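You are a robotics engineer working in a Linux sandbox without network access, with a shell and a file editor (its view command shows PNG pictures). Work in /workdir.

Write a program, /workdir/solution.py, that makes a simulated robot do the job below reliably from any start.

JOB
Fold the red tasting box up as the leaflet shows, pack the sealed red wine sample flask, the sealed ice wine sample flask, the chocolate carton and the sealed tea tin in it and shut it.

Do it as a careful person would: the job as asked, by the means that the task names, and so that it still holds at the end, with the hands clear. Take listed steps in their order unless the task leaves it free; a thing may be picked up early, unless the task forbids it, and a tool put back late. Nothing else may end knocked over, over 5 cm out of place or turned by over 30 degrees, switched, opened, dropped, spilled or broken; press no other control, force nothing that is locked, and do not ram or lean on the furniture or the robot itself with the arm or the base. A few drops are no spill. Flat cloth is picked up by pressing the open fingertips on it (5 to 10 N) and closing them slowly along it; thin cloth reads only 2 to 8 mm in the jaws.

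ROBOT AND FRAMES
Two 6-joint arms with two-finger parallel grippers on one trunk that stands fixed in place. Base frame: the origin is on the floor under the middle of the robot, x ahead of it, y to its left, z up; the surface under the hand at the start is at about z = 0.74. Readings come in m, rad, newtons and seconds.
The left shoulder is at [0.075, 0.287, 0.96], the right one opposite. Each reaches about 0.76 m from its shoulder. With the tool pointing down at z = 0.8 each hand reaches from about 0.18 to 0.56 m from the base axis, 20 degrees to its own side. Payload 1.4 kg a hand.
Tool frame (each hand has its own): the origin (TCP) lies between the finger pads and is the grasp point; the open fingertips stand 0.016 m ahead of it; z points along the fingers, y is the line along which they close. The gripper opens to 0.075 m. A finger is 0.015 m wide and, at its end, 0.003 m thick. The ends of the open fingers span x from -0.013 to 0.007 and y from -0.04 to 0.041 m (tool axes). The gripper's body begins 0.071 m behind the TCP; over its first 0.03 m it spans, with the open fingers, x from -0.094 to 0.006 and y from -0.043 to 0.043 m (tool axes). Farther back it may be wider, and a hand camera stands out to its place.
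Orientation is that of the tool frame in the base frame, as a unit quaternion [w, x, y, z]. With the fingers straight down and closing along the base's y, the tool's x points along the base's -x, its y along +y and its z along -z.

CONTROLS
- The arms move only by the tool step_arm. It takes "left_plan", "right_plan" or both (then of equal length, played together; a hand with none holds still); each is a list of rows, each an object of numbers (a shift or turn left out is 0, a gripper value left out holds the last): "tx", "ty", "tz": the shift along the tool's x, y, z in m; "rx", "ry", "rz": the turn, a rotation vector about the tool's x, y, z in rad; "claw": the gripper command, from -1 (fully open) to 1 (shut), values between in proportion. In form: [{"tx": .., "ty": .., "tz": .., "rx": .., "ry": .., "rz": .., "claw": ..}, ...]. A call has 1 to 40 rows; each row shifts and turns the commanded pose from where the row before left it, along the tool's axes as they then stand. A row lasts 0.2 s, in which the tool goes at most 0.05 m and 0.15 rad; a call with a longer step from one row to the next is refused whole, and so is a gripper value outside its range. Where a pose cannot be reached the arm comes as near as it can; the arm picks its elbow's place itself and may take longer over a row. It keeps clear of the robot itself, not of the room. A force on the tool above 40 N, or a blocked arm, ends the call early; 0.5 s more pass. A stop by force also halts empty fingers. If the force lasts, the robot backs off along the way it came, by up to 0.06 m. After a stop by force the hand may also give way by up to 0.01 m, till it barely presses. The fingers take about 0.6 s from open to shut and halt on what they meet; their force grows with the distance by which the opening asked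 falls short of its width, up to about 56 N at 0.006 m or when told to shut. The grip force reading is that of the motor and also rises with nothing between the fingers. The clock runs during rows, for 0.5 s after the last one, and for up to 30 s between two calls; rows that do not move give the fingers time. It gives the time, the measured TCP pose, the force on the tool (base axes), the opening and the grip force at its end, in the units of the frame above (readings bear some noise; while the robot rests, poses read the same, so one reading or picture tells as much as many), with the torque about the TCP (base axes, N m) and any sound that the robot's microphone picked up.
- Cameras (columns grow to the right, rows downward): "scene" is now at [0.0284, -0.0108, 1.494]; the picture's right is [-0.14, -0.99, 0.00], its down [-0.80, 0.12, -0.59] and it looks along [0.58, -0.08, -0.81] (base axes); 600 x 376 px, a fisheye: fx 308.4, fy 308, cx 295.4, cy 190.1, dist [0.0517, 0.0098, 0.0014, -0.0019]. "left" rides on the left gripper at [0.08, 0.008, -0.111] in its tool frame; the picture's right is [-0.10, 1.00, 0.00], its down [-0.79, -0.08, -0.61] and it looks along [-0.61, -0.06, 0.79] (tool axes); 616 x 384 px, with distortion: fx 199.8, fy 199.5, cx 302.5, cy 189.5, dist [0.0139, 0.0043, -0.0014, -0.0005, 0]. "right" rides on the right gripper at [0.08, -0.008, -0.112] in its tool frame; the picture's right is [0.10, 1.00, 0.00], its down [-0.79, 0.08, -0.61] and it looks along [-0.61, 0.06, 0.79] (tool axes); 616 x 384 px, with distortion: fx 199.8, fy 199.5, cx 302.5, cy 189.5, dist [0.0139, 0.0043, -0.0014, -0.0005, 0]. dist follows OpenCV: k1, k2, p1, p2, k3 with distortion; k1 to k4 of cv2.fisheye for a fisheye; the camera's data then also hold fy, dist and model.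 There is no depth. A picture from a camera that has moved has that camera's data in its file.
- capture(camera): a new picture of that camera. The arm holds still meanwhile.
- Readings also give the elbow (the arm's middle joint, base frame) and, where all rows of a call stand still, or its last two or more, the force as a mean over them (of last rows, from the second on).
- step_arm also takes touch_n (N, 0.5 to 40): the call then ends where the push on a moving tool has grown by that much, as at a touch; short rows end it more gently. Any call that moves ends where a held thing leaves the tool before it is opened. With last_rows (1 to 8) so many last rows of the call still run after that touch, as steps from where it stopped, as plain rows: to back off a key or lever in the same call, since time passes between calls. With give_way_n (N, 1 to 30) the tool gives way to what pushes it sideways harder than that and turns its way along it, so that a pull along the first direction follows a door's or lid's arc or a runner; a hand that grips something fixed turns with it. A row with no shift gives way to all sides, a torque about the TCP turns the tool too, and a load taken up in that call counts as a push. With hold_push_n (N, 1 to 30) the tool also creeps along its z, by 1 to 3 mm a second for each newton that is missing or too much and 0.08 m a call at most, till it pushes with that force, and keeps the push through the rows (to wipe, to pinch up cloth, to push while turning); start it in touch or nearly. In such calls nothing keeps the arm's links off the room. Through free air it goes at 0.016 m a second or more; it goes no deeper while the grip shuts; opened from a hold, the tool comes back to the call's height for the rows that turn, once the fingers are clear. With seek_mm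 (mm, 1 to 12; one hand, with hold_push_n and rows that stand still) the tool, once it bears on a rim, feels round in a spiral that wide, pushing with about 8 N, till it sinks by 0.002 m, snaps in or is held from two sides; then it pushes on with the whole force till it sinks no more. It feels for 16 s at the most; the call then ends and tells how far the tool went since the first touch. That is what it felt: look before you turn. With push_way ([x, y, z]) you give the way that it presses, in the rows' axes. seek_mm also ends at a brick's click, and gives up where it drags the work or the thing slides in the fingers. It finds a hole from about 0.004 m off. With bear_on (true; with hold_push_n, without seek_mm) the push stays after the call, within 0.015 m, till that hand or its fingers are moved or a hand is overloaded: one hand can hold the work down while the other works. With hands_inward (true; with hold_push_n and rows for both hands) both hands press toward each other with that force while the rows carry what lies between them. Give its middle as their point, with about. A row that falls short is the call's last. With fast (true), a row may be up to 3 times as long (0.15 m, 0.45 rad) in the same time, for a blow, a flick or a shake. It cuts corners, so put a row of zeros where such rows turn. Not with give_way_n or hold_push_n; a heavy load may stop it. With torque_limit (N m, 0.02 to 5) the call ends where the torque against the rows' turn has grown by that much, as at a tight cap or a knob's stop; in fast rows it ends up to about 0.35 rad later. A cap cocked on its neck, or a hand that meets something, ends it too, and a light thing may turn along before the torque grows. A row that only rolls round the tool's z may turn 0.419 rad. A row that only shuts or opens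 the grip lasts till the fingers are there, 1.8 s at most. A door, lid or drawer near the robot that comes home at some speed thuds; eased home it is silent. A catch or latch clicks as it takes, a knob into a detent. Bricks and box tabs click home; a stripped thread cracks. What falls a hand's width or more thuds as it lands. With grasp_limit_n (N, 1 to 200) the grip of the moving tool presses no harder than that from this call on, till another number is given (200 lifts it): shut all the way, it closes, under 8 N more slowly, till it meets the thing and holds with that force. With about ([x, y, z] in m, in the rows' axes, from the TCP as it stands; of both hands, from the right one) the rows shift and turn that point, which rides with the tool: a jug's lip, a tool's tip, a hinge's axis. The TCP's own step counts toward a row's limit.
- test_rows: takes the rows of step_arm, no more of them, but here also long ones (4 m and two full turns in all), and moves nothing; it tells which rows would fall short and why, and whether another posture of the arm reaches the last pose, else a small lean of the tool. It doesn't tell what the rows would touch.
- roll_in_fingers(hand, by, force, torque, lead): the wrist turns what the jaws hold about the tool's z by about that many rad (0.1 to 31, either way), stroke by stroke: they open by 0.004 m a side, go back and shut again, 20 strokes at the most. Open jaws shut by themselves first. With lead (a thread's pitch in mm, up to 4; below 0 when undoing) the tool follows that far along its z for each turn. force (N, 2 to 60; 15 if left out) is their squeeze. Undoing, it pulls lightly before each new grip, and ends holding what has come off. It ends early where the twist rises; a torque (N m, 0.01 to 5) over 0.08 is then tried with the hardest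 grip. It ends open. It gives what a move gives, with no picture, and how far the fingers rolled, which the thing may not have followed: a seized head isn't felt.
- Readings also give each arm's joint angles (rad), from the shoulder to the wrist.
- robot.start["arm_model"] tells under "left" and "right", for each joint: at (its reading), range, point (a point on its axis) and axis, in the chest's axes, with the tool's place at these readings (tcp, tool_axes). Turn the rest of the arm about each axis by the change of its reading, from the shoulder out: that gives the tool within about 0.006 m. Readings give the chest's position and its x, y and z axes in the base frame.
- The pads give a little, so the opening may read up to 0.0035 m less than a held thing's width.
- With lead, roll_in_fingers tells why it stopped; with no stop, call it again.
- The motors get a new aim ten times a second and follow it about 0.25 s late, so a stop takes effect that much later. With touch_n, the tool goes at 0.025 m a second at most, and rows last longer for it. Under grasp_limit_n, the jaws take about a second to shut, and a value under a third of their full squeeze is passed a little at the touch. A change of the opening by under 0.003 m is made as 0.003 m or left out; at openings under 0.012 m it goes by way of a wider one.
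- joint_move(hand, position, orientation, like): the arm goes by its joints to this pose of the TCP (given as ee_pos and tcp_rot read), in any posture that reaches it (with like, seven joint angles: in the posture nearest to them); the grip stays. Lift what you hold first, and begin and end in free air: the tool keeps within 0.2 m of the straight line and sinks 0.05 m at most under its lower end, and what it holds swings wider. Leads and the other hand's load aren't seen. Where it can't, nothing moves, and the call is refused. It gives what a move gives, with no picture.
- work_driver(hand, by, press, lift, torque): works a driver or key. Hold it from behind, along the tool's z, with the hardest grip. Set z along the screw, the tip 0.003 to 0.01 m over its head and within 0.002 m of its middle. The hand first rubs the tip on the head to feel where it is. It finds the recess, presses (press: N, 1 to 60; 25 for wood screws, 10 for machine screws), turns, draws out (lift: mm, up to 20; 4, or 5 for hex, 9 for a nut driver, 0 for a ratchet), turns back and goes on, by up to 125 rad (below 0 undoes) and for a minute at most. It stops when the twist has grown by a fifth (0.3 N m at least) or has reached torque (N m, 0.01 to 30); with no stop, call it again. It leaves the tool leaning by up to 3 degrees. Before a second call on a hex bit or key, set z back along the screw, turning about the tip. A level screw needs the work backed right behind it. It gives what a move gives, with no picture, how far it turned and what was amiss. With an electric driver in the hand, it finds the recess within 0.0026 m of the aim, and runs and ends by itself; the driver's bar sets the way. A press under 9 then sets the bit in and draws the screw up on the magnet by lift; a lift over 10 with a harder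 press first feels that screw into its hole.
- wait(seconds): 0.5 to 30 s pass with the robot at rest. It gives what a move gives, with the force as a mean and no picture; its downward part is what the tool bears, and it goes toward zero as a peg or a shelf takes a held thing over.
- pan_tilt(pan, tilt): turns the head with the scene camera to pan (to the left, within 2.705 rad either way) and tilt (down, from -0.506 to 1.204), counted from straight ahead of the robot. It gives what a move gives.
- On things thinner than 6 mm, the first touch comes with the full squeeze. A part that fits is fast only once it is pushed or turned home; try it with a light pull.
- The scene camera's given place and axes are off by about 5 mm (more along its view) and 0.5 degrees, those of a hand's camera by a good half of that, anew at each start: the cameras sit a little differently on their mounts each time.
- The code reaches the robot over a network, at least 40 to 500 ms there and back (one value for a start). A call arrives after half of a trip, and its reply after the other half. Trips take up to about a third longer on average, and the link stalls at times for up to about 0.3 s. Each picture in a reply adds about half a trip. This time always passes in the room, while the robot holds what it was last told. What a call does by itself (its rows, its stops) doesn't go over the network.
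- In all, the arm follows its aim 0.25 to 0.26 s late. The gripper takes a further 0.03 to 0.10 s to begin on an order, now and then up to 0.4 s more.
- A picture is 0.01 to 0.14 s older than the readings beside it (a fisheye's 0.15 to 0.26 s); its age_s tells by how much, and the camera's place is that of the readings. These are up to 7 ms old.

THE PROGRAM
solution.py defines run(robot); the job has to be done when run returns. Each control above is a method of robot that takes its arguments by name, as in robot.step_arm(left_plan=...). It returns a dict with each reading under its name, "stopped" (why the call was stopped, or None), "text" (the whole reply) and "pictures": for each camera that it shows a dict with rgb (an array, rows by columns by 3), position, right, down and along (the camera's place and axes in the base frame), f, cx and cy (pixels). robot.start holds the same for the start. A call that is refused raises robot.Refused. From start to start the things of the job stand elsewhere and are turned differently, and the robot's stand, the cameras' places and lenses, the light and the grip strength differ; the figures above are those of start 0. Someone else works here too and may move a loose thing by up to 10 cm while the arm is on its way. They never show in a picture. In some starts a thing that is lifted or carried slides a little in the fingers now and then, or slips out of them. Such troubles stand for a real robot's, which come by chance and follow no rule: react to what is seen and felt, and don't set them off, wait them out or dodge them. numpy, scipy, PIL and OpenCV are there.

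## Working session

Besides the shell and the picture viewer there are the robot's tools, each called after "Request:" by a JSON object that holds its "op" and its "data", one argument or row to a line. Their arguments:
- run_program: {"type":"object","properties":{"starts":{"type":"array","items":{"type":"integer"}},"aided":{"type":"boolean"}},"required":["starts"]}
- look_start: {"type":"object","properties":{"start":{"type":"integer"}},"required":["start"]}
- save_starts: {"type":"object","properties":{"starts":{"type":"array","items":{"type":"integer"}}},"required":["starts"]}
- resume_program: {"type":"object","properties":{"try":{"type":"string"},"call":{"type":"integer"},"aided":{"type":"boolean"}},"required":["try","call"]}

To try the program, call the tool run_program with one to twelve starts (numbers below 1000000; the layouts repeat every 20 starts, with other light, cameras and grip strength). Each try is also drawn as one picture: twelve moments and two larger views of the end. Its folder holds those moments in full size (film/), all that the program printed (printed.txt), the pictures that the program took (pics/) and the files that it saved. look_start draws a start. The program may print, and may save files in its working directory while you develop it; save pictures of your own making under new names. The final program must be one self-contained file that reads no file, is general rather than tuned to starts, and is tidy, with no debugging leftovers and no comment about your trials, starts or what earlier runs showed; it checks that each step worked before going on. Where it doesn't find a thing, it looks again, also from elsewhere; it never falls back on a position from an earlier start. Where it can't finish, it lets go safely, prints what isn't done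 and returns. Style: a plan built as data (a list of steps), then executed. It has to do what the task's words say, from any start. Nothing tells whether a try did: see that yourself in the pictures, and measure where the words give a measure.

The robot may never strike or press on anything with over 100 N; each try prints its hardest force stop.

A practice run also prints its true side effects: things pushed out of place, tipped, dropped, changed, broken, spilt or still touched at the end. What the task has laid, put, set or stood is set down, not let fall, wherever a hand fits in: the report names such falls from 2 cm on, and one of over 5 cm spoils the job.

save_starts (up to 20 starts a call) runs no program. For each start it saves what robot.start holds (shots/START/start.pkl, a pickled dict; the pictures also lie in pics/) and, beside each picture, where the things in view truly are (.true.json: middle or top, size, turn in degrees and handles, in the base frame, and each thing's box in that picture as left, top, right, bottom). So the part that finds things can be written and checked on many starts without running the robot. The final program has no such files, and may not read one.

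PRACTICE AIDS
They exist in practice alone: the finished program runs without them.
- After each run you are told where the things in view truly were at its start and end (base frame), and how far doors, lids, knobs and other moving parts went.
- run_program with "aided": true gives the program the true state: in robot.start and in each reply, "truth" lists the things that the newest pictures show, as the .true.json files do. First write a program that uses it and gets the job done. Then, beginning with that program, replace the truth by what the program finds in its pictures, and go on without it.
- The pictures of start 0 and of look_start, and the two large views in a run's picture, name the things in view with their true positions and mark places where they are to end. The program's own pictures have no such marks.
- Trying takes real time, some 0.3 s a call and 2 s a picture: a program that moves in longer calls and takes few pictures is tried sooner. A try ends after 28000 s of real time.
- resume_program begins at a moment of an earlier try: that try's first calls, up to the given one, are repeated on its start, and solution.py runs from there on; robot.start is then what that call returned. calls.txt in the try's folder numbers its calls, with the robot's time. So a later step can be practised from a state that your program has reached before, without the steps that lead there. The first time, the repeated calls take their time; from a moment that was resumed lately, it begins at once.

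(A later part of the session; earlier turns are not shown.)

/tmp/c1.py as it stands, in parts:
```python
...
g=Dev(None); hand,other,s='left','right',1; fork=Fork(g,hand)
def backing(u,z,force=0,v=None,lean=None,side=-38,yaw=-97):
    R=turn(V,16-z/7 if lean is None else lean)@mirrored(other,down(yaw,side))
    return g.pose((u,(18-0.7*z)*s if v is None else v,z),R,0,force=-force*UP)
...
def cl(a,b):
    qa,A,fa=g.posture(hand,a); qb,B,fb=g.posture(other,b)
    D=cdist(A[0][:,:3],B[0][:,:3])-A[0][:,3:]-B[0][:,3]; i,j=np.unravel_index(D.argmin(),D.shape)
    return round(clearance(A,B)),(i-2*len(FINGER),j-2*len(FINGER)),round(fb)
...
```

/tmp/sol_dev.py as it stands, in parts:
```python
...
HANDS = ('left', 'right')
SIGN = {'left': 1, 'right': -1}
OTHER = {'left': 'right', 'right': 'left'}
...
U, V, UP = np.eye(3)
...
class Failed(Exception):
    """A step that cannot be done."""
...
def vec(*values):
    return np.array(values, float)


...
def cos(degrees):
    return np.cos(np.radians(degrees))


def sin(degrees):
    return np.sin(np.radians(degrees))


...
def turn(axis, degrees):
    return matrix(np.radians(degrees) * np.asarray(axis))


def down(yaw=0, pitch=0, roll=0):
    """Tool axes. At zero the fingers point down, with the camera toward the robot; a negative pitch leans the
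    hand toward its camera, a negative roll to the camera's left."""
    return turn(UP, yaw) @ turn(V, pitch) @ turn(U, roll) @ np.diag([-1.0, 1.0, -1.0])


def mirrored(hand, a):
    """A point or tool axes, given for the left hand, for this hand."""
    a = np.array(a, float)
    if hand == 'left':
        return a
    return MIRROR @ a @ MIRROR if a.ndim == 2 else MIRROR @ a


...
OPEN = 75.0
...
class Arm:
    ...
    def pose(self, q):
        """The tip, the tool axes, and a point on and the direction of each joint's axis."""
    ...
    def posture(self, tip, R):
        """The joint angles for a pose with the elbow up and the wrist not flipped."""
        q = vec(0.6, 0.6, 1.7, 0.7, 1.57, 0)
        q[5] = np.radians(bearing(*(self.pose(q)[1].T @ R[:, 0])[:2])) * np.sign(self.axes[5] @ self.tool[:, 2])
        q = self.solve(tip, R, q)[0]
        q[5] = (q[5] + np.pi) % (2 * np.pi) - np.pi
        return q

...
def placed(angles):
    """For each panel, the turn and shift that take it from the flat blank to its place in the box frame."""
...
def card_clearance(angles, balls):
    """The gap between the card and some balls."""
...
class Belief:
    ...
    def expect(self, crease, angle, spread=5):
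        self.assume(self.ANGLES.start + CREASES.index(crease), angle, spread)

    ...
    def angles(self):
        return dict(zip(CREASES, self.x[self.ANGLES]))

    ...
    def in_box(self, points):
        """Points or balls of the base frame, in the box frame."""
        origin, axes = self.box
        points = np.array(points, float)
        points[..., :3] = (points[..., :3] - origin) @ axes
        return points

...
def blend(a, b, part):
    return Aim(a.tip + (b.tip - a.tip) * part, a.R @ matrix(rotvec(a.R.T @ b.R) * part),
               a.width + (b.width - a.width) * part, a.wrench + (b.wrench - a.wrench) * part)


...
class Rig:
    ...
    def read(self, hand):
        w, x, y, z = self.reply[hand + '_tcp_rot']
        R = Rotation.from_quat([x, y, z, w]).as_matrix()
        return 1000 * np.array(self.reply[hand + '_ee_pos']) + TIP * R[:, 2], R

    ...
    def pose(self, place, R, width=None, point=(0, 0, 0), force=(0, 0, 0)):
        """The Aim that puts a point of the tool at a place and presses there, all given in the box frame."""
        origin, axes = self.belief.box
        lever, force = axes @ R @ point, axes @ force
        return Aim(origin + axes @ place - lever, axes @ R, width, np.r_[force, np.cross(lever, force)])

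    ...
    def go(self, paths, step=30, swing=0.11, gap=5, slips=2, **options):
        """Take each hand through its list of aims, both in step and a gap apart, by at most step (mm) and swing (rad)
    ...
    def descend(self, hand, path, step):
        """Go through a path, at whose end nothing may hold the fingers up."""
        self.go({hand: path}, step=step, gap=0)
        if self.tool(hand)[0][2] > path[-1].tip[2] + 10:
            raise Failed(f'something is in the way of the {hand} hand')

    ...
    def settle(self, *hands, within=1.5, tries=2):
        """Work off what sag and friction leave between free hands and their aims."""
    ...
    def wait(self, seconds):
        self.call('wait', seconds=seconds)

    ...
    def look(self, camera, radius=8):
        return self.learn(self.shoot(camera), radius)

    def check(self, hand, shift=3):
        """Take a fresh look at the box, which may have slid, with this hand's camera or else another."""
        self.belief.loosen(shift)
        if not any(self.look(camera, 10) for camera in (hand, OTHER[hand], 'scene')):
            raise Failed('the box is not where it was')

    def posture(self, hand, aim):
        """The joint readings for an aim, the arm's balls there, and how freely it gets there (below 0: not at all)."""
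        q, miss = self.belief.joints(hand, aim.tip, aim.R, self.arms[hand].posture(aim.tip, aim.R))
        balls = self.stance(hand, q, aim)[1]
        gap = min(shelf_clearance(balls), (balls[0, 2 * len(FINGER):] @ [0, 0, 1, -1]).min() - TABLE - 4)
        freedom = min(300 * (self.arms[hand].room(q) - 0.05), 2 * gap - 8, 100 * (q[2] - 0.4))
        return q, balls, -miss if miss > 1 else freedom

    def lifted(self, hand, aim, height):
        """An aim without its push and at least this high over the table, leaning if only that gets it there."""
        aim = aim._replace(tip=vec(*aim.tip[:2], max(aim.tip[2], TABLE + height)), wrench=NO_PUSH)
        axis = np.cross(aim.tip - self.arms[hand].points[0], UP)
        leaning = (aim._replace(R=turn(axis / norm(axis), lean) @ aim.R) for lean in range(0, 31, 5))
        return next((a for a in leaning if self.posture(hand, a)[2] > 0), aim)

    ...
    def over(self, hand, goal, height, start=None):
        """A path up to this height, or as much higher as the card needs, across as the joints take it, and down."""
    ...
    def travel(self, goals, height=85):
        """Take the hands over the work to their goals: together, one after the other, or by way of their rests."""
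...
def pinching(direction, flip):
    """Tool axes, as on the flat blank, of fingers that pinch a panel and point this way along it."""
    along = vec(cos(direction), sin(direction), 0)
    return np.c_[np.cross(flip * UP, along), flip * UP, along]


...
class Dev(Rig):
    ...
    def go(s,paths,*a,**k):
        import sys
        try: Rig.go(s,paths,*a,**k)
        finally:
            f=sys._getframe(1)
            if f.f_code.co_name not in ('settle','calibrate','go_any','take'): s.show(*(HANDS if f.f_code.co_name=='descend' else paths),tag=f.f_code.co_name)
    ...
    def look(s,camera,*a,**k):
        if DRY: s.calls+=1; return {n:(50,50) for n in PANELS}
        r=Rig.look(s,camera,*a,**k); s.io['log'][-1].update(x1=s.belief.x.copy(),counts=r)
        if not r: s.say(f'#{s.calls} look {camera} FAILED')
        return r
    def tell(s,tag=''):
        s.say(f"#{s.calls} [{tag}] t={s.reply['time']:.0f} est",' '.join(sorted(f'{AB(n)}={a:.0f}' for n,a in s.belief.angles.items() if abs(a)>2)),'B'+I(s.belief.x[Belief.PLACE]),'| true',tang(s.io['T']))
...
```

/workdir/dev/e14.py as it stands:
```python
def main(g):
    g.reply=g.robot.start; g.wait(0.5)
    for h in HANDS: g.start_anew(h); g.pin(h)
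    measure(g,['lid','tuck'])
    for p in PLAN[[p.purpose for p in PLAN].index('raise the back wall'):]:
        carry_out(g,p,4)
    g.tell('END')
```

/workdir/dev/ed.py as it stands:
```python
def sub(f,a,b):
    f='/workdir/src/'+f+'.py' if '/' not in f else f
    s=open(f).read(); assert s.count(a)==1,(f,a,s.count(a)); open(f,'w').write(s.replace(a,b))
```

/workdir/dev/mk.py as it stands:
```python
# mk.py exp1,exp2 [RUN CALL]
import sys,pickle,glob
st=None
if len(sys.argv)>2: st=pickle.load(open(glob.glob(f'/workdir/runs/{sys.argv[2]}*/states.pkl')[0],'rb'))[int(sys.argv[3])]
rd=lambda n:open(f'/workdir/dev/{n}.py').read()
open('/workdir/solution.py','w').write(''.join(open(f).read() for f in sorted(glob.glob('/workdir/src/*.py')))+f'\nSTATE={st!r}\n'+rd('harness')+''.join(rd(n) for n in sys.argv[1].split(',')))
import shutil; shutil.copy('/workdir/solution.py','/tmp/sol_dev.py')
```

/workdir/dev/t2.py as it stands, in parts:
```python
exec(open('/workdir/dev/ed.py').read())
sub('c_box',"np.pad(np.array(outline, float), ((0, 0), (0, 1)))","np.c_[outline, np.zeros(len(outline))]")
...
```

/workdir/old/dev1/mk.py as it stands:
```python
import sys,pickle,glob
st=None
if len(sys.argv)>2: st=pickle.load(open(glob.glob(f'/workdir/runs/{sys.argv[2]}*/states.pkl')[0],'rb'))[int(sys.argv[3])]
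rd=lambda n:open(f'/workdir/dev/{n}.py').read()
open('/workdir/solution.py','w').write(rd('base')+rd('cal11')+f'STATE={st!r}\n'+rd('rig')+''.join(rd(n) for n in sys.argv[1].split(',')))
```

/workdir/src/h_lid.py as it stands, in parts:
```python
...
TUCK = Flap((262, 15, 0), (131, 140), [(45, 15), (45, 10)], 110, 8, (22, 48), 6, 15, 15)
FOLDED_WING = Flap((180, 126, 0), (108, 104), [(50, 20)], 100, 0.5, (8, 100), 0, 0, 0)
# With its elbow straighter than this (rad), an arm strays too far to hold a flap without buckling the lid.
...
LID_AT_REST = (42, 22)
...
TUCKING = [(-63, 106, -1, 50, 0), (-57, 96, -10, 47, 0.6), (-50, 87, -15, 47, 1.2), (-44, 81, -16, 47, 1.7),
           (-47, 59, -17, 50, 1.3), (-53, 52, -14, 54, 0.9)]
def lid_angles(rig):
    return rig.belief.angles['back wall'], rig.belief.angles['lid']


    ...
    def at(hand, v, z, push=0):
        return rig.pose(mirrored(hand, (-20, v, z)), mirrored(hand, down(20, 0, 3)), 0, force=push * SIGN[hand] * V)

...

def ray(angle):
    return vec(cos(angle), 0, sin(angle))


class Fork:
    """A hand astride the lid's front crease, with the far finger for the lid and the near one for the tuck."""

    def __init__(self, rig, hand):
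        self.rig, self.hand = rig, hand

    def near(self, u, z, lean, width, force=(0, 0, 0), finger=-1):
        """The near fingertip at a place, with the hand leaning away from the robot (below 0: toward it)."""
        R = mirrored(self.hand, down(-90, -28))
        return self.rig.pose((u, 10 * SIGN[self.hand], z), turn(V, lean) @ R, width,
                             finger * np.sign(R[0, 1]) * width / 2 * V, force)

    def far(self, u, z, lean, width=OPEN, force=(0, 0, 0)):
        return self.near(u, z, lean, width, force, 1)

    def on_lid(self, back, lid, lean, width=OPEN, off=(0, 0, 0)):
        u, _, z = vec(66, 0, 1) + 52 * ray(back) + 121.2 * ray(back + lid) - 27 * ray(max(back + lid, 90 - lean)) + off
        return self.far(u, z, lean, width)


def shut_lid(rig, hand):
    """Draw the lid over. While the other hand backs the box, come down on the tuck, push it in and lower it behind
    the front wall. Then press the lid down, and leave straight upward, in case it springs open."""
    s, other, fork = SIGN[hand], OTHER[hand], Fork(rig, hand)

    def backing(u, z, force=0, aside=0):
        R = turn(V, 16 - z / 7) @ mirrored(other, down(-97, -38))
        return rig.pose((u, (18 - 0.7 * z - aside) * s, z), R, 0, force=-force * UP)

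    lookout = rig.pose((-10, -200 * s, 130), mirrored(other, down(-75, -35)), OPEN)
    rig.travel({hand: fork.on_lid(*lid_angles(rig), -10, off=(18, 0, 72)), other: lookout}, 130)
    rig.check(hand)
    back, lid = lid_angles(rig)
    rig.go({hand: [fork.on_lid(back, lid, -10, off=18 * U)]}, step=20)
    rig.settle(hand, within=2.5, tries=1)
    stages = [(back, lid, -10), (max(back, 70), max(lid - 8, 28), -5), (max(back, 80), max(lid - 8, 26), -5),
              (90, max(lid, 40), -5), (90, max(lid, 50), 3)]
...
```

```bash
cd /workdir; for d in runs/058_* runs/056_* runs/051_* runs/050_*; do grep -B3 -m1 '\[drawn\]' $d/out.txt | grep -E 'shut_lid|descend' | sed -E 's/ r -?[0-9]+,-?[0-9]+,[0-9]+ e [^|]*//; s/ (FW|IW|LFE|RFE|LS|RS|WT|T)=[0-9]+//g' | cut -d' ' -f3- | tr '\n' '>' | cut -c1-230; echo " $(basename $d)"; done
```

```text
l 155,8,106 e 0,-2,2 F 0,0,0 w75 | BW=36 L=24 LBE=88 LW=88 RBE=89 RW=89 B338,-17,741,0,0>l -39,8,117 e 5,-2,2 F -1,0,1 w75| BW=90 L=48 LW=88 RW=89 B338,-17,741,0,0>
 058_start121
l 155,9,109 e 1,-1,4 F 0,-1,1 w75 | BW=37 L=25 LBE=88 LW=87 RBE=89 RW=90 B333,-8,741,1,0>l -41,10,116 e 3,0,0 F -1,0,0 w75| BW=90 L=51 LW=87 RW=90 B333,-8,741,1,0>
 058_start133
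l 166,8,103 e 3,-2,4 F -3,2,1 w75 | BW=37 L=20 LBE=86 LW=84 RBE=88 RW=90 B353,4,741,-1,0>l -38,9,116 e 6,-1,1 F 0,0,0 w75| BW=90 L=48 LW=87 RW=90 B352,4,741,-1,0>
 058_start134
l 155,6,113 e 2,-4,5 F 1,0,0 w75 | BW=39 L=22 LBE=88 LW=89 RBE=89 RW=89 B334,-5,741,-2,0>l -39,8,115 e 5,-2,0 F -3,1,0 w75| BW=90 L=51 LW=89 RW=89 B334,-5,741,-2,0>
 058_start153
l 152,8,107 e 2,-2,0 F 1,0,1 w75 | BW=38 L=24 LBE=88 LW=91 RBE=89 RW=91 B341,1,741,0,0>l -40,10,117 e 4,0,1 F -2,1,-1 w75| BW=90 L=48 LW=91 RW=91 B341,1,741,0,0>
 056_start80
l 150,8,113 e 1,-2,4 F 0,-1,1 w75 | BW=42 L=19 LBE=88 LW=90 RBE=86 RW=90 B342,-9,741,-4,0>l -37,8,117 e 7,-2,1 F -2,2,0 w75| BW=90 L=46 LW=90 RW=90 B342,-9,741,-4,0>
 056_start82
l 151,9,109 e 0,-1,2 F 1,0,0 w75 | BW=40 L=21 LBE=88 LW=90 RBE=89 RW=90 B339,-6,741,0,0>l -37,10,116 e 6,0,0 F 0,2,0 w75| BW=90 L=47 LW=90 RW=90 B339,-6,741,0,0>
 056_start83
l 143,8,110 e -3,-2,1 F 2,-1,0 w75 | BW=38 L=25 LBE=88 LW=90 RBE=90 RW=90 B339,-4,741,0,0>l -39,10,115 e 4,0,-1 F -2,2,0 w75| BW=90 L=50 LW=90 RW=90 B339,-4,741,0,0>
 056_start93
l 162,10,102 e 1,0,3 F -2,0,1 w75 | BW=34 L=24 LBE=88 LW=88 RBE=85 RW=90 B340,-1,741,1,0>l -39,9,116 e 5,-1,1 F -2,2,0 w75| BW=90 L=48 LW=88 RW=90 B340,-1,741,1,0>
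 051_start60
l 144,8,113 e 1,-2,2 F 0,0,1 w75 | BW=42 L=22 LBE=87 LW=91 RBE=87 RW=90 B345,-6,741,-2,0>l -38,10,117 e 6,0,1 F -2,3,0 w75| BW=90 L=46 LW=91 RW=90 B345,-6,741,-2,0>
 051_start65
l 146,7,111 e -2,-3,2 F 2,0,2 w75 | BW=40 L=22 LBE=86 LW=90 RBE=88 RW=89 B342,-2,741,0,0>l -38,12,116 e 5,2,0 F 0,1,0 w75| BW=90 L=48 LW=90 RW=89 B342,-2,741,0,0>
 051_start66
l 150,8,114 e 1,-2,4 F 3,-2,0 w75 | BW=43 L=19 LBE=88 LW=87 RBE=86 RW=90 B351,3,741,-2,0>l -38,9,116 e 6,-1,1 F -1,1,0 w75| BW=90 L=47 LW=87 RW=90 B350,3,741,-2,0>
 051_start67
l 150,10,108 e 0,0,0 F 4,-2,1 w75 | BW=42 L=20 LBE=86 LW=90 RBE=88 RW=91 B338,-1,741,0,0>l -38,10,116 e 6,0,1 F 0,1,1 w75| BW=90 L=48 LW=90 RW=91 B338,-1,741,0,0>
 051_start68
 051_start69
l 146,8,114 e 1,-2,4 F 0,1,1 w75 | BW=40 L=23 LBE=86 LW=91 RBE=87 RW=89 B338,9,741,-1,0>l -42,9,118 e 2,-1,2 F -3,3,0 w75| BW=90 L=48 LW=91 RW=89 B338,9,741,-1,0>
 051_start71
l 151,8,111 e -1,-2,4 F 0,-1,2 w74 | BW=41 L=20 LBE=86 LW=91 RBE=88 RW=89 B358,4,741,-1,0>l -37,9,117 e 6,-1,1 F -2,1,0 w74| BW=90 L=48 LW=91 RW=89 B358,4,741,-1,0>
 051_start74
l 153,8,111 e 1,-2,4 F 0,0,1 w75 | BW=40 L=20 LBE=88 LW=90 RBE=87 RW=90 B335,-3,741,-1,0>l -37,9,116 e 7,-1,0 F -1,1,-1 w75| BW=90 L=48 LW=90 RW=90 B335,-3,741,-1,0>
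 051_start75
l 147,7,109 e -1,-3,1 F 1,0,1 w75 | BW=42 L=20 LBE=86 LW=91 RBE=88 RW=90 B348,3,741,-1,0>l -37,10,117 e 7,0,1 F 2,0,1 w75| BW=90 L=46 LBE=90 LW=91 RW=90 B348,3,741,-1,0>
 051_start76
l 149,10,110 e 1,0,1 F 0,0,2 w75 | BW=41 L=21 LBE=87 LW=90 RBE=86 RW=82 B341,-4,741,0,0>l -28,6,122 e 16,-4,7 F 2,0,2 w75| BW=90 L=37 LW=90 RW=82 B339,-4,741,0,0>
 051_start77
l 149,10,113 e 1,0,4 F 2,-1,1 w75 | BW=42 L=21 LBE=88 LW=90 RBE=86 RW=90 B340,-2,741,0,0>l -37,8,116 e 6,-2,1 F -1,1,1 w75| BW=90 L=48 LW=90 RW=90 B340,-2,741,0,0>
 051_start78
 050_start40
l 152,9,112 e 2,-1,6 F -1,1,0 w75 | BW=38 L=23 LBE=86 LW=90 RBE=86 RW=90 B334,-8,741,-2,0>
 050_start41
l 149,9,112 e -1,-1,4 F -1,1,1 w75 | BW=41 L=20 LBE=86 LW=90 RBE=87 RW=90 B339,-2,741,-1,0>
 050_start42
l 151,7,108 e -1,-3,2 F -1,0,0 w75 | BW=40 L=20 LBE=86 LW=90 RBE=86 RW=91 B343,-6,741,-1,0>
 050_start43
l 155,8,109 e 2,-2,3 F 0,0,0 w75 | BW=40 L=20 LBE=86 LW=87 RBE=86 RW=90 B356,2,741,-2,0>
 050_start44
 050_start49
l 148,8,109 e -1,-2,0 F 1,0,2 w75 | BW=40 L=22 LBE=88 LW=89 RBE=86 RW=91 B337,-5,741,4,0>
 050_start50
 050_start51
l 150,6,109 e 1,-4,1 F 0,0,0 w75 | BW=41 L=21 LBE=87 LW=91 RBE=88 RW=90 B339,1,741,-1,0>
 050_start52
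l 148,7,108 e -1,-3,1 F 0,-1,0 w75 | BW=38 L=24 LBE=88 LW=90 RBE=86 RW=90 B339,-1,741,-1,0>
 050_start53
 050_start54
 050_start57
```

```bash
cd /workdir; python3 dev/mk.py e19 065_start133 406 && sed -i '/^print(len(FINGER)/,$d' /tmp/c1.py && cat >> /tmp/c1.py <<'EOF'
def lp(back,lid,d): return vec(66,0,1)+52*ray(back)+d*ray(back+lid)
for side,lean in ((-38,10),(-38,20),(-50,10),(-50,20)):
 for v in (-15,-30,-45):
  o=[]
  for L0 in (20,34):
    for st,hp in (((70,28,-5),(112,0,74)),((70,28,-5),lp(64,L0+12,25)+[4,0,3]),((80,max(L0,28),-5),lp(77,L0+12,25)+[4,0,3]),((90,max(L0,28),-5),lp(90,L0+12,25)+[4,0,3]),((90,max(L0+22,50),3),lp(90,L0+12,25)+[4,0,3])):
        o.append(cl(fork.on_lid(*st),backing(hp[0],hp[2],v=v,lean=lean,side=side)))
  print(side,lean,v,[a[0] for a in o],min(a[2] for a in o))
EOF
python3 /tmp/c1.py | sed 's/np.int64//g'
```

```text
-38 10 -15 [1, -12, -12, -9, 3, 1, -12, -11, -6, 5] 75
-38 10 -30 [6, -3, -4, -2, 3, 6, -2, -3, 0, 4] 79
-38 10 -45 [16, 9, 9, 9, 7, 16, 10, 10, 10, 8] 83
-38 20 -15 [21, 0, 6, 12, 26, 21, -3, 9, 16, 26] 27
-38 20 -30 [24, 6, 10, 16, 25, 24, 3, 13, 19, 26] 29
-38 20 -45 [31, 16, 20, 22, 27, 31, 13, 22, 25, 28] 28
-50 10 -15 [15, 6, 6, 8, 8, 15, 7, 7, 10, 9] 93
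-50 10 -30 [27, 19, 17, 16, 15, 27, 20, 18, 17, 16] 95
-50 10 -45 [35, 29, 27, 27, 26, 35, 30, 28, 27, 26] 97
-50 20 -15 [31, 15, 19, 24, 29, 31, 12, 21, 26, 30] 64
-50 20 -30 [40, 26, 27, 29, 34, 40, 24, 29, 32, 35] 66
-50 20 -45 [47, 34, 36, 38, 42, 47, 33, 37, 40, 42] 68
```

```bash
cd /workdir && cp old/h_lid_064.py src/h_lid.py && python3 - <<'EOF'
s=open('/workdir/src/h_lid.py').read()
a=s.index('def ray(angle):')
s=s[:a]+'''def ray(angle):
    return vec(cos(angle), 0, sin(angle))


def up_the_lid(back, lid, distance):
    """The point on the lid's middle line at a distance from its hinge."""
    return vec(66, 0, 1) + 52 * ray(back) + distance * ray(back + lid)


def lookout(rig, hand):
    """Where a hand's camera sees the lid from the side."""
    return rig.pose(mirrored(hand, (-10, 200, 130)), mirrored(hand, down(-75, -35)), OPEN)


class Fork:
    """A hand astride the lid's front crease, with the far finger for the lid and the near one for the tuck."""

    def __init__(self, rig, hand):
        self.rig, self.hand = rig, hand

    def near(self, u, z, lean, width, force=(0, 0, 0), finger=-1):
        """The near fingertip at a place, with the hand leaning away from the robot (below 0: toward it)."""
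        R = mirrored(self.hand, down(-90, -28))
        return self.rig.pose((u, 10 * SIGN[self.hand], z), turn(V, lean) @ R, width,
                             finger * np.sign(R[0, 1]) * width / 2 * V, force)

    def far(self, u, z, lean, width=OPEN, force=(0, 0, 0)):
        return self.near(u, z, lean, width, force, 1)

    def on_lid(self, back, lid, lean, width=OPEN, off=(0, 0, 0)):
        u, _, z = up_the_lid(back, lid, 121.2) - 27 * ray(max(back + lid, 90 - lean)) + off
        return self.far(u, z, lean, width)


def draw_lid(rig, hand):
    """Draw the lid up by its front crease. The other hand then pushes it just above its hinge, which stands the back
    wall up and bends the lid little: else the wings would jam on the back ears. Draw the lid half over."""
    other, fork, (back, lid) = OTHER[hand], Fork(rig, hand), lid_angles(rig)

    def behind(place):
        return rig.pose(mirrored(other, place), turn(V, 18) @ mirrored(other, down(-97, -50)), 0)

    way_round = [behind((135, 150, 95)), behind((120, 25, 75))]
    pushing = [behind(up_the_lid(angle, lid + 12, 25) + [4, 25, 3]) for angle in (60, 90)]
    drawn = max(lid, np.clip(lid + 24, 50, 58))
    rig.go({hand: [fork.on_lid(back, lid, -10, off=18 * U)]}, step=20)
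    rig.settle(hand, within=2.5, tries=1)
    rig.descend(hand, [fork.on_lid(back, lid, -10), fork.on_lid(max(back, 70), max(lid - 8, 28), -5)], 8)
    try:
        rig.go({other: way_round + pushing[:1]}, step=20)
        rig.go({hand: [fork.on_lid(90, max(lid, 28), -5)], other: pushing[1:]}, step=8)
        rig.descend(hand, [fork.on_lid(90, drawn, 3)], 8)
    finally:
        if rig.at(other)[0] > 20:
            rig.go({other: [*way_round[::-1], lookout(rig, other)]}, step=20)
    rig.belief.expect('back wall', 89, 3)
    rig.belief.expect('lid', drawn - 2, 5)
    rig.check(other, 4)
    rig.look(hand)
    rig.tell('drawn')  # dev
    if rig.belief.angles['back wall'] < 84 or sum(lid_angles(rig)) < 132:
        raise Failed('the lid does not come over freely')


def shut_lid(rig, hand):
    """Draw the lid over. While the other hand backs the box, come down on the tuck, push it in and lower it behind
    the front wall. Then press the lid down, and leave straight upward, in case it springs open."""
    s, other, fork = SIGN[hand], OTHER[hand], Fork(rig, hand)

    def backing(u, z, force=0):
        R = turn(V, 16 - z / 7) @ mirrored(other, down(-97, -38))
        return rig.pose((u, (18 - 0.7 * z) * s, z), R, 0, force=-force * UP)

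    rig.travel({hand: fork.on_lid(*lid_angles(rig), -10, off=(18, 0, 72)), other: lookout(rig, other)}, 130)
    rig.check(hand)
    try:
        draw_lid(rig, hand)
        rig.go({other: [backing(130, 100), backing(110, 30), backing(84, 10)]}, step=20)
        rig.settle(*HANDS, within=2.5, tries=1)
        rig.go({other: [backing(62, 9), backing(62, 9), backing(62, 2), backing(62, 2, 8)]}, step=5)
        rig.descend(hand, [fork.on_lid(90, 58, 15, width) for width in (OPEN, 50, 50, 50)], 8)
        rig.descend(hand, [fork.near(u, z, lean, width, push * U) for u, z, lean, width, push in TUCKING], 5)
        rig.descend(hand, [fork.far(-9, 59, 0), fork.far(-11, 54, 1), fork.far(-11, 54, 1, force=-UP)], 4)
        rig.wait(12)
    finally:
        for crease, angle in zip(('back wall', 'lid'), LID_AT_REST):
            rig.belief.expect(crease, angle + 6, 7)
        if rig.at(other)[2] < 50:
            rig.go({other: [backing(75, 8), backing(110, 30), backing(130, 100), lookout(rig, other)]}, step=20)
        rig.go({hand: [rig.lifted(hand, rig.aim[hand], 205)]}, step=15)
    for crease in ('back wall', 'lid', 'tuck'):
        rig.belief.expect(crease, 90, 4)


'''
open('/workdir/src/h_lid.py','w').write(s)
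EOF
python3 dev/mk.py e19 058_start133 391
```

```text
(no output)
```

Request:
{"op": "resume_program", "data": {
  "try": "057_start133",
  "call": 469,
  "aided": true
}}

```text
start 133: the program ran to its end; ended at 1050 s after 26 calls; force stops 0; side effects: none; picture: runs/068_start133/film.png
truly, at the start (base frame, m): red tasting box middle [0.441, -0.067, 0.741], turned -57.0 degrees; sealed red wine sample flask middle [0.291, 0.151, 0.75], turned -84.0 degrees; red tasting box inside top [0.442, -0.066, 0.742], turned -57.0 degrees; sealed ice wine sample flask middle [0.463, 0.182, 0.75], turned -120.0 degrees; chocolate carton middle [0.388, -0.386, 0.75], turned -143.0 degrees; sealed tea tin middle [0.483, -0.329, 0.751], turned 63.0 degrees; red tasting box inner wall middle [0.318, -0.146, 0.741], turned to -0.0 degrees (shut 90.0, open 0.0); red tasting box wall top middle [0.341, -0.131, 0.741], turned to -0.0 degrees (shut 90.0, open 0.0); red tasting box front wall middle [0.365, -0.116, 0.741], turned to -0.0 degrees (shut 90.0, open 0.0); red tasting box right front ear middle [0.436, -0.227, 0.741], turned to -0.0 degrees (shut 90.0, open 0.0); red tasting box left front ear middle [0.293, -0.005, 0.741], turned to -0.0 degrees (shut 90.0, open 0.0); red tasting box left side middle [0.37, 0.044, 0.741], turned to 0.0 degrees (shut 90.0, open 0.0); red tasting box right side middle [0.513, -0.178, 0.741], turned to 0.0 degrees (shut 90.0, open 0.0); red tasting box left back ear middle [0.446, 0.093, 0.741], turned to 0.0 degrees (shut 90.0, open 0.0); red tasting box back wall middle [0.518, -0.018, 0.741], turned to -0.0 degrees (shut 90.0, open 0.0); red tasting box right back ear middle [0.588, -0.129, 0.741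], turned to 0.0 degrees (shut 90.0, open 0.0)
truly, at the end (base frame, m): red tasting box middle [0.333, 0.001, 0.741], turned -94.0 degrees; sealed red wine sample flask middle [0.34, 0.071, 0.752], turned -96.0 degrees; red tasting box inside top [0.334, 0.0, 0.742], turned -94.0 degrees; sealed ice wine sample flask middle [0.339, 0.018, 0.752], turned -94.0 degrees; chocolate carton middle [0.31, -0.053, 0.752], turned -4.0 degrees; sealed tea tin middle [0.366, -0.046, 0.753], turned 59.0 degrees; red tasting box left side middle [0.34, 0.107, 0.767], turned to 89.3 degrees (shut 90.0, open 0.0); red tasting box right side middle [0.325, -0.105, 0.767], turned to 89.3 degrees (shut 90.0, open 0.0); red tasting box left front ear middle [0.276, 0.082, 0.767], turned to 89.6 degrees (shut 90.0, open 0.0); red tasting box right front ear middle [0.265, -0.072, 0.767], turned to 89.6 degrees (shut 90.0, open 0.0); red tasting box right lid wing middle [0.445, -0.11, 0.833], turned to 89.9 degrees (shut 90.0, open 0.0); red tasting box right back ear middle [0.391, -0.083, 0.767], turned to 84.8 degrees (shut 90.0, open 0.0); red tasting box left back ear middle [0.402, 0.074, 0.767], turned to 87.5 degrees (shut 90.0, open 0.0); red tasting box left lid wing middle [0.46, 0.094, 0.833], turned to 90.6 degrees (shut 90.0, open 0.0); red tasting box wall top middle [0.27, 0.005, 0.793], turned to 91.5 degrees (shut 90.0, open 0.0); red tasting box inner wall middle [0.273, 0.005, 0.767], turned to 87.7 degrees (shut 90.0, open 0.0)
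truly, parts that move: red tasting box inner wall turns from 90 (shut) to 0 (open) degrees: -0 at the start, -0 to 87.7 on the way, 87.7 at the end; red tasting box wall top turns from 90 (shut) to 0 (open) degrees: -0 at the start, -0 to 91.5 on the way, 91.5 at the end; red tasting box front wall turns from 90 (shut) to 0 (open) degrees: -0 at the start, -0 to 89.5 on the way, 89.5 at the end; red tasting box right front ear turns from 90 (shut) to 0 (open) degrees: -0 at the start, -0 to 89.6 on the way, 89.6 at the end; red tasting box left front ear turns from 90 (shut) to 0 (open) degrees: -0 at the start, -0 to 89.6 on the way, 89.6 at the end; red tasting box left side turns from 90 (shut) to 0 (open) degrees: 0 at the start, 0 to 89.3 on the way, 89.3 at the end; red tasting box right side turns from 90 (shut) to 0 (open) degrees: 0 at the start, 0 to 89.3 on the way, 89.3 at the end; red tasting box left back ear turns from 90 (shut) to 0 (open) degrees: 0 at the start, 0 to 87.6 on the way, 87.5 at the end
```

```bash
cd /workdir && cat runs/068_start133/out.txt | cut -c1-260 | grep -v OFF; ls runs/068_start133/pics | grep png | tr '\n' ' '
```

```text
#398 REVISED BW 38->30 L 24->36
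#398 [lid,tuck] t=1008 est BW=30 FW=89 IW=100 L=34 LBE=88 LFE=90 LS=91 LW=88 RBE=90 RFE=90 RS=90 RW=88 T=63 WT=84 B339,0,-3 | true IW=88 LBE=88 LFE=90 LS=89 LW=91 RBE=85 RFE=90 RS=89 RW=90 WT=92 B332,0,741,-4,0
== #398 spread the sides 
#401 spread_sides l -27,93,78 e -7,2,-2 F -1,1,-1 w0 r -21,-92,77 e -1,-1,-3 F -1,0,-2 w0 | FW=90 IW=88 LBE=87 LS=89 LW=91 RBE=85 RFE=90 RS=89 RW=90 WT=92 B333,1,741,-4,0
== #401 shut the lid 
#404 draw_lid l 147,11,103 e -4,1,1 F 0,0,1 w75 | BW=30 L=33 LBE=87 LS=89 LW=91 RBE=85 RFE=90 RS=89 RW=90 T=63 B333,1,741,-4,0
#406 descend l 35,11,136 e 1,1,-4 F 2,-1,0 w75 r -13,-202,130 e 1,-1,0 F 1,0,0 w75 | BW=56 IW=88 L=46 LBE=88 LS=89 LW=91 RS=89 RW=90 T=63 WT=92 B333,1,741,-4,0
#406 draw_lid r -13,-202,130 e 1,-1,0 F 1,0,0 w75 | BW=56 IW=88 L=46 LBE=88 LS=89 LW=91 RS=89 RW=90 T=63 WT=92 B333,1,741,-4,0
#407 shut_lid l 33,11,199 e -1,1,-6 F 0,0,0 w75 | BW=30 L=35 LBE=88 LW=91 RBE=85 RFE=90 RS=89 RW=90 T=63 WT=92 B333,1,741,-4,0
#407 MISHAP the right hand cannot reach [ 135. -150.   95.]
#408 let_go l 32,12,197 e -1,1,-2 F 0,0,0 w75 r -14,-202,129 e 0,-1,-1 F -1,1,0 w75 | BW=30 L=35 LBE=88 LW=91 RBE=85 RFE=90 RS=89 RW=90 T=63 WT=92 B333,1,741,-4,0
#411 pinned l 32,12,196 e 0,1,-3 F 1,1,0 w75 r -13,-202,129 e 0,-1,-1 F -1,0,0 w75 | BW=30 L=35 LBE=88 LW=91 RBE=85 RFE=90 RS=89 RW=90 T=63 WT=92 B333,1,741,-4,0
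#413 REVISED BW 48->30 L 28->36
#413 [lid,tuck,left wing,right wing] t=1043 est BW=31 FW=89 IW=101 L=34 LBE=88 LFE=90 LS=91 LW=88 RBE=90 RFE=90 RS=90 RW=88 T=63 WT=83 B339,0,-3 | true LBE=88 LS=89 LW=91 RBE=85 RFE=90 RS=89 RW=90 B333,1,741,-4,0
#417 [lid,tuck,left wing,right wing] t=1050 est BW=28 FW=89 IW=102 L=36 LBE=88 LFE=90 LS=91 LW=88 RBE=90 RFE=90 RS=90 RW=88 T=63 WT=82 B339,1,-3 | true IW=88 LBE=88 LFE=90 LS=89 LW=91 RBE=85 RFE=90 RS=89 RW=90 WT=92 B333,1,741,-4,0
#417 File "solution.py", line 2052, in run / File "solution.py", line 2060, in main / File "solution.py", line 1967, in carry_out <run_path>.Failed: 1 tries did not do it
523_right.png 528_scene.png 529_left.png 530_right.png 532_left.png 535_left.png 545_scene.png 547_scene.png 548_left.png 549_right.png 
```

```bash
cd /workdir && grep -n "MIDDLE\b" src/*.py | head -3; grep -n -A4 "def is_at" src/*.py; python3 dev/mk.py e19 065_start133 406 && sed -i '/^def lp/,$d' /tmp/c1.py && cat >> /tmp/c1.py <<'EOF'
def behind(place,lean=18,side=-50,yaw=-97): return g.pose(mirrored(other, place), turn(V, lean) @ mirrored(other, down(yaw, side)), 0)
def worst(f):
    o=[]
    for x,y,a in ((330,0,0),(365,-15,5),(365,15,-5),(365,-15,-5),(365,15,5)):
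        g.belief.x[60:63]=x,y,a; o.append(round(g.posture(other,f())[2]))
    g.belief.x[60:63]=339,0,-3
    return o
for p in ((135,150,95),(120,130,80),(120,25,75),(90,25,72),(52,25,74)):
    for lean in (0,8,14,18): print(p,lean,worst(lambda:behind(p,lean)))
print('old',worst(lambda:backing(130,100)),worst(lambda:backing(110,30)))
for l0,l1,l2 in ((0,10,15),(0,14,14)):
  P=[lookout,behind((125,140,85),l0),behind((116,28,75),l1),behind(up_the_lid(60,46,25)+[4,28,3],l2)]
  print([cl(fork.on_lid(70,28,-5),blend(a,b,t))[0] for a,b in zip(P,P[1:]) for t in np.arange(0.2,1.01,0.2)])
  for A in ((55,46),(66,32),(88,52)):
    ang=dict(g.belief.angles); ang['back wall'],ang['lid']=A
    print(A,[round(card_clearance(ang,g.belief.in_box(g.posture(other,blend(a,b,t))[1][0]))) for a,b in zip(P,P[1:3]) for t in np.arange(0.1,1.01,0.1)])
EOF
sed -i 's/^lookout=g.pose.*/lookout=lookout(g,other)/' /tmp/c1.py; python3 /tmp/c1.py | sed 's/np.int64//g'
```

```text
src/f_steps.py:149:BENCH, MIDDLE = vec(375, 0, 0), vec(340, 0, 0)
src/z_run.py:23:    Step('bring the tray to the middle', slide, ([MIDDLE],), partial(is_at, place=MIDDLE)),
src/f_steps.py:197:def is_at(rig, place):
src/f_steps.py-198-    return (np.abs(rig.belief.place - place) < [9, 7, 3]).all()
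src/f_steps.py-199-
src/f_steps.py-200-
(135, 150, 95) 0 [102, 4, 100, 97, 29]
(135, 150, 95) 8 [46, -10, 74, 45, -3]
(135, 150, 95) 14 [-11, -26, 13, -16, -26]
(135, 150, 95) 18 [-53, -40, -33, -63, -41]
(120, 130, 80) 0 [102, 60, 102, 102, 69]
(120, 130, 80) 8 [95, -31, 91, 89, -9]
(120, 130, 80) 14 [40, -6, 66, 38, -6]
(120, 130, 80) 18 [2, -19, 25, -3, -26]
(120, 25, 75) 0 [102, 73, 101, 102, 68]
(120, 25, 75) 8 [92, 40, 81, 84, 33]
(120, 25, 75) 14 [75, -2, 62, 65, -7]
(120, 25, 75) 18 [62, -21, 46, 50, -24]
(90, 25, 72) 0 [102, 97, 102, 102, 93]
(90, 25, 72) 8 [102, 73, 102, 102, 68]
(90, 25, 72) 14 [99, 50, 88, 91, 45]
(90, 25, 72) 18 [88, -1, 77, 80, 9]
(52, 25, 74) 0 [102, 102, 102, 102, 102]
(52, 25, 74) 8 [102, 102, 102, 102, 99]
(52, 25, 74) 14 [102, 87, 102, 102, 82]
(52, 25, 74) 18 [102, 70, 102, 102, 70]
old [90, 45, 76, 81, 34] [74, 16, 52, 62, -3]
[108, 113, 111, 106, 108, 90, 72, 54, 38, 27, 25, 24, 22, 21, 20]
(55, 46) [69, 63, 58, 55, 52, 43, 38, 37, 38, 30, 29, 29, 28, 23, 19, 15, 16, 16, 12, 11]
(66, 32) [69, 63, 58, 55, 52, 43, 38, 37, 37, 33, 30, 31, 27, 23, 17, 18, 18, 17, 15, 14]
(88, 52) [73, 70, 62, 54, 54, 55, 50, 49, 55, 64, 61, 57, 54, 52, 51, 49, 49, 51, 51, 50]
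[108, 113, 111, 106, 108, 91, 73, 55, 41, 32, 29, 26, 23, 21, 20]
(55, 46) [69, 63, 58, 55, 52, 43, 38, 37, 38, 30, 30, 30, 30, 26, 18, 19, 20, 20, 16, 16]
(66, 32) [69, 63, 58, 55, 52, 43, 38, 37, 37, 33, 31, 32, 29, 24, 20, 21, 22, 22, 19, 19]
(88, 52) [73, 70, 62, 54, 54, 55, 50, 49, 55, 64, 61, 57, 55, 53, 51, 49, 49, 52, 51, 50]
```

```bash
cd /workdir && cat > /tmp/ed10.py <<'EOF'
exec(open('/workdir/dev/ed.py').read())
sub('h_lid','''    def behind(place):
        return rig.pose(mirrored(other, place), turn(V, 18) @ mirrored(other, down(-97, -50)), 0)

    way_round = [behind((135, 150, 95)), behind((120, 25, 75))]
    pushing = [behind(up_the_lid(angle, lid + 12, 25) + [4, 25, 3]) for angle in (60, 90)]
''','''    def behind(place, lean):
        return rig.pose(mirrored(other, place), turn(V, lean) @ mirrored(other, down(-97, -50)), 0)

    way_round = [behind((125, 140, 85), 0), behind((118, 28, 75), 10)]
    pushing = [behind(up_the_lid(angle, lid + 12, 25) + [4, 28, 3], 15) for angle in (60, 90)]
''')
EOF
python3 /tmp/ed10.py; python3 dev/mk.py e19 058_start133 391
```

```text
(no output)
```

Request:
{"op": "resume_program", "data": {
  "try": "057_start133",
  "call": 469,
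  "aided": true
}}

```text
start 133: the program ran to its end; ended at 1060 s after 30 calls; force stops 0; side effects: none; picture: runs/069_start133/film.png
truly, at the start (base frame, m): red tasting box middle [0.441, -0.067, 0.741], turned -57.0 degrees; sealed red wine sample flask middle [0.291, 0.151, 0.75], turned -84.0 degrees; red tasting box inside top [0.442, -0.066, 0.742], turned -57.0 degrees; sealed ice wine sample flask middle [0.463, 0.182, 0.75], turned -120.0 degrees; chocolate carton middle [0.388, -0.386, 0.75], turned -143.0 degrees; sealed tea tin middle [0.483, -0.329, 0.751], turned 63.0 degrees; red tasting box inner wall middle [0.318, -0.146, 0.741], turned to -0.0 degrees (shut 90.0, open 0.0); red tasting box wall top middle [0.341, -0.131, 0.741], turned to -0.0 degrees (shut 90.0, open 0.0); red tasting box front wall middle [0.365, -0.116, 0.741], turned to -0.0 degrees (shut 90.0, open 0.0); red tasting box right front ear middle [0.436, -0.227, 0.741], turned to -0.0 degrees (shut 90.0, open 0.0); red tasting box left front ear middle [0.293, -0.005, 0.741], turned to -0.0 degrees (shut 90.0, open 0.0); red tasting box left side middle [0.37, 0.044, 0.741], turned to 0.0 degrees (shut 90.0, open 0.0); red tasting box right side middle [0.513, -0.178, 0.741], turned to 0.0 degrees (shut 90.0, open 0.0); red tasting box left back ear middle [0.446, 0.093, 0.741], turned to 0.0 degrees (shut 90.0, open 0.0); red tasting box back wall middle [0.518, -0.018, 0.741], turned to -0.0 degrees (shut 90.0, open 0.0); red tasting box right back ear middle [0.588, -0.129, 0.741], turned to 0.0 degrees (shut 90.0, open 0.0)
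truly, at the end (base frame, m): red tasting box middle [0.309, 0.009, 0.741], turned -94.0 degrees; sealed red wine sample flask middle [0.316, 0.08, 0.752], turned -96.0 degrees; red tasting box inside top [0.311, 0.009, 0.742], turned -94.0 degrees; sealed ice wine sample flask middle [0.315, 0.027, 0.752], turned -93.0 degrees; chocolate carton middle [0.287, -0.044, 0.752], turned -3.0 degrees; sealed tea tin middle [0.343, -0.037, 0.753], turned 60.0 degrees; red tasting box left side middle [0.316, 0.115, 0.767], turned to 89.3 degrees (shut 90.0, open 0.0); red tasting box right side middle [0.303, -0.097, 0.767], turned to 89.3 degrees (shut 90.0, open 0.0); red tasting box left front ear middle [0.252, 0.09, 0.767], turned to 89.6 degrees (shut 90.0, open 0.0); red tasting box right lid wing middle [0.418, -0.1, 0.836], turned to 89.8 degrees (shut 90.0, open 0.0); red tasting box right front ear middle [0.242, -0.064, 0.767], turned to 89.6 degrees (shut 90.0, open 0.0); red tasting box right back ear middle [0.369, -0.073, 0.767], turned to 85.4 degrees (shut 90.0, open 0.0); red tasting box left back ear middle [0.378, 0.084, 0.767], turned to 87.5 degrees (shut 90.0, open 0.0); red tasting box left lid wing middle [0.431, 0.104, 0.836], turned to 89.8 degrees (shut 90.0, open 0.0); red tasting box wall top middle [0.247, 0.013, 0.793], turned to 91.5 degrees (shut 90.0, open 0.0); red tasting box inner wall middle [0.25, 0.013, 0.767], turned to 87.7 degrees (shut 90.0, open 0.0)
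truly, parts that move: red tasting box inner wall turns from 90 (shut) to 0 (open) degrees: -0 at the start, -0 to 87.7 on the way, 87.7 at the end; red tasting box wall top turns from 90 (shut) to 0 (open) degrees: -0 at the start, -0 to 91.5 on the way, 91.5 at the end; red tasting box front wall turns from 90 (shut) to 0 (open) degrees: -0 at the start, -0 to 89.5 on the way, 89.5 at the end; red tasting box right front ear turns from 90 (shut) to 0 (open) degrees: -0 at the start, -0 to 89.6 on the way, 89.6 at the end; red tasting box left front ear turns from 90 (shut) to 0 (open) degrees: -0 at the start, -0 to 89.6 on the way, 89.6 at the end; red tasting box left side turns from 90 (shut) to 0 (open) degrees: 0 at the start, 0 to 89.3 on the way, 89.3 at the end; red tasting box right side turns from 90 (shut) to 0 (open) degrees: 0 at the start, 0 to 89.3 on the way, 89.3 at the end; red tasting box left back ear turns from 90 (shut) to 0 (open) degrees: 0 at the start, 0 to 93 on the way, 87.5 at the end
```

```bash
cd /workdir && cat runs/069_start133/out.txt | cut -c1-260 | grep -v OFF; ls runs/069_start133/pics | grep png | tr '\n' ' '
```

```text
#398 REVISED BW 38->30 L 24->36
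#398 [lid,tuck] t=1008 est BW=30 FW=89 IW=100 L=34 LBE=88 LFE=90 LS=91 LW=88 RBE=90 RFE=90 RS=90 RW=88 T=63 WT=84 B339,0,-3 | true IW=88 LBE=88 LFE=90 LS=89 LW=91 RBE=85 RFE=90 RS=89 RW=90 WT=92 B332,0,741,-4,0
== #398 spread the sides 
#401 spread_sides l -27,93,77 e -7,2,-3 F 0,1,-1 w0 r -21,-92,76 e -1,-1,-4 F 0,0,-2 w0 | FW=90 IW=88 LBE=88 LS=89 LW=91 RBE=85 RFE=90 RS=89 RW=90 WT=92 B333,1,741,-4,0
== #401 shut the lid 
#404 draw_lid l 147,12,103 e -4,2,1 F -2,1,0 w75 | BW=30 L=33 LBE=88 LS=89 LW=91 RBE=85 RFE=90 RS=89 RW=90 T=65 B333,1,741,-4,0
#406 descend l 36,10,136 e 2,0,-4 F 2,-1,-1 w75 r -13,-202,129 e 1,-1,-1 F 0,0,1 w75 | BW=56 IW=88 L=46 LBE=88 LS=89 LW=91 RBE=88 RW=90 T=63 WT=92 B333,1,741,-4,0
#407 draw_lid r 90,-31,67 e 1,-3,-6 F 2,1,-1 w0 | BW=56 L=46 LBE=88 LS=89 LW=91 RBE=88 RS=89 RW=90 T=63 WT=92 B333,1,741,-4,0
#408 draw_lid l -23,10,126 e 1,0,-1 F 2,0,1 w75 r 57,-28,71 e 5,0,-3 F 2,0,0 w0 | BW=76 FW=90 IW=88 L=51 LW=91 RBE=90 RS=89 RW=90 T=63 WT=92 B326,2,741,-6,0
#409 descend l -24,4,120 e 28,-6,15 F 0,4,3 w75 r 57,-28,70 e 5,0,-3 F 1,0,-1 w0 | BW=76 FW=90 IW=88 L=51 LW=90 RBE=90 RS=89 RW=90 T=63 WT=92 B326,2,741,-6,0
#410 draw_lid r -8,-202,131 e 2,-2,1 F 0,-1,-1 w75 | BW=78 FW=90 IW=88 L=51 LBE=93 LS=89 LW=90 RW=90 T=63 WT=92 B325,2,741,-6,0
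#411 shut_lid l -50,13,197 e 1,3,-8 F 1,0,-2 w75 | FW=90 IW=88 L=34 LW=90 RBE=85 RFE=90 RS=89 RW=90 T=63 WT=92 B309,9,741,-4,0
#411 MISHAP something is in the way of the left hand
#412 let_go l -50,12,196 e 0,-1,-1 F 0,0,0 w75 r -9,-203,130 e -1,-1,0 F -1,-1,0 w75 | FW=90 IW=88 L=34 LW=90 RBE=85 RFE=90 RS=89 RW=90 T=63 WT=92 B309,9,741,-4,0
#415 pinned l -51,12,196 e 0,-1,-1 F 0,0,0 w75 r -9,-202,130 e -1,0,0 F -1,0,0 w75 | FW=90 IW=88 L=34 LW=90 RBE=85 RFE=90 RS=89 RW=90 T=63 WT=92 B309,9,741,-4,0
#417 [lid,tuck,left wing,right wing] t=1055 est BW=45 FW=89 IW=101 L=22 LBE=88 LFE=90 LS=91 LW=88 RBE=90 RFE=90 RS=90 RW=88 T=63 WT=83 B317,8,-3 | true LBE=88 LS=89 LW=90 RBE=85 RFE=90 RS=89 RW=90 WT=92 B309,9,741,-4,0
#421 REVISED BW 45->30 L 22->42
#421 [lid,tuck,left wing,right wing] t=1060 est BW=32 FW=89 IW=102 L=35 LBE=88 LFE=90 LS=91 LW=87 RBE=90 RFE=90 RS=90 RW=88 T=63 WT=82 B315,9,-3 | true IW=88 LBE=88 LFE=90 LS=89 LW=90 RBE=85 RFE=90 RS=89 RW=90 WT=92 B309,9,741,-4,0
#421 File "solution.py", line 2052, in run / File "solution.py", line 2060, in main / File "solution.py", line 1967, in carry_out <run_path>.Failed: 1 tries did not do it
523_right.png 528_scene.png 529_left.png 530_right.png 532_left.png 535_left.png 549_scene.png 551_scene.png 552_left.png 553_right.png 
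```

```bash
cd /workdir && cp src/h_lid.py old/h_lid_069.py && cp old/h_lid_064.py src/h_lid.py; python3 dev/mk.py e19 065_start133 406 && sed -i '/^lookout=/,$d' /tmp/c1.py && cat >> /tmp/c1.py <<'EOF'
def grip(way,back,lid,angle,spot=(180,126,0),width=0,away=0):
    R,shift=placed({'back wall':back,'lid':lid,'left wing':angle})['left wing']
    return g.pose(R@vec(*spot)+shift,R@pinching(-way,-1),width,away*UP)
def ok(*a,**k):
    q,_,f=g.posture('left',grip(*a,**k)); return '#' if f>0 and q[2]>0.72 else '+' if f>0 else '.'
for x in (335,350):
  g.belief.x[60:63]=x,0,0
  for ang in (92,100):
    for way in (96,104,108,114):
        print(x,ang,way,' | '.join(''.join(ok(way,b,l,ang) for l in range(-20,41,5)) for b in (30,45,60,75,90,100)))
EOF
python3 /tmp/c1.py; grep -n -A6 "^def pinching" src/*.py
```

```text
335 92 96 ############# | ############# | ##########... | #######...... | ####......... | ##...........
335 92 104 .+########### | ############# | ############. | #########.... | ######....... | ####.........
335 92 108 ..########### | ############# | ############. | #########.... | ######....... | #####........
335 92 114 ...########## | ############# | ############# | ###########.. | ########..... | #####........
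335 100 96 .############ | ############# | ###########.. | ########..... | #####........ | ###..........
335 100 104 ..########### | ############# | ############. | #########.... | ######....... | ####.........
335 100 108 ...########## | ############# | ############# | ##########... | #######...... | #####........
335 100 114 ....######### | .############ | ############# | ###########.. | ########..... | ######.......
350 92 96 .############ | ############# | ##########... | #######...... | ####......... | ##...........
350 92 104 ..########### | ############# | ############. | #########.... | ######....... | ####.........
350 92 108 ...########## | ############# | ############. | #########.... | ######....... | ####.........
350 92 114 ....######### | +############ | ############# | ###########.. | ########..... | ######.......
350 100 96 .############ | ############# | ###########.. | ########..... | #####........ | ###..........
350 100 104 ...########## | ############# | ############. | #########.... | ######....... | ####.........
350 100 108 ...+######### | ############# | ############# | ##########... | #######...... | #####........
350 100 114 ....+######## | .############ | ############# | ###########.. | ########..... | ######.......
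src/g_fold.py:132:def pinching(direction, flip):
src/g_fold.py-133-    """Tool axes, as on the flat blank, of fingers that pinch a panel and point this way along it."""
src/g_fold.py-134-    along = vec(cos(direction), sin(direction), 0)
src/g_fold.py-135-    return np.c_[np.cross(flip * UP, along), flip * UP, along]
src/g_fold.py-136-
src/g_fold.py-137-
src/g_fold.py-138-def on_side(hand, angle, u, height, pitch):
```

```bash
cd /workdir && cat > /tmp/ed11.py <<'EOF'
exec(open('/workdir/dev/ed.py').read())
sub('h_lid','[(50, 20)], 100, 0.5, (8, 100), 0, 0, 0)','[(52, -8)], 100, 12, (0, 100), 0, 0, 0)')
EOF
python3 /tmp/ed11.py; sed -i 's/carry_out(g,p,4)/carry_out(g,p,1)/' dev/e14.py; python3 dev/mk.py e14 058_start133 391
```

```text
(no output)
```

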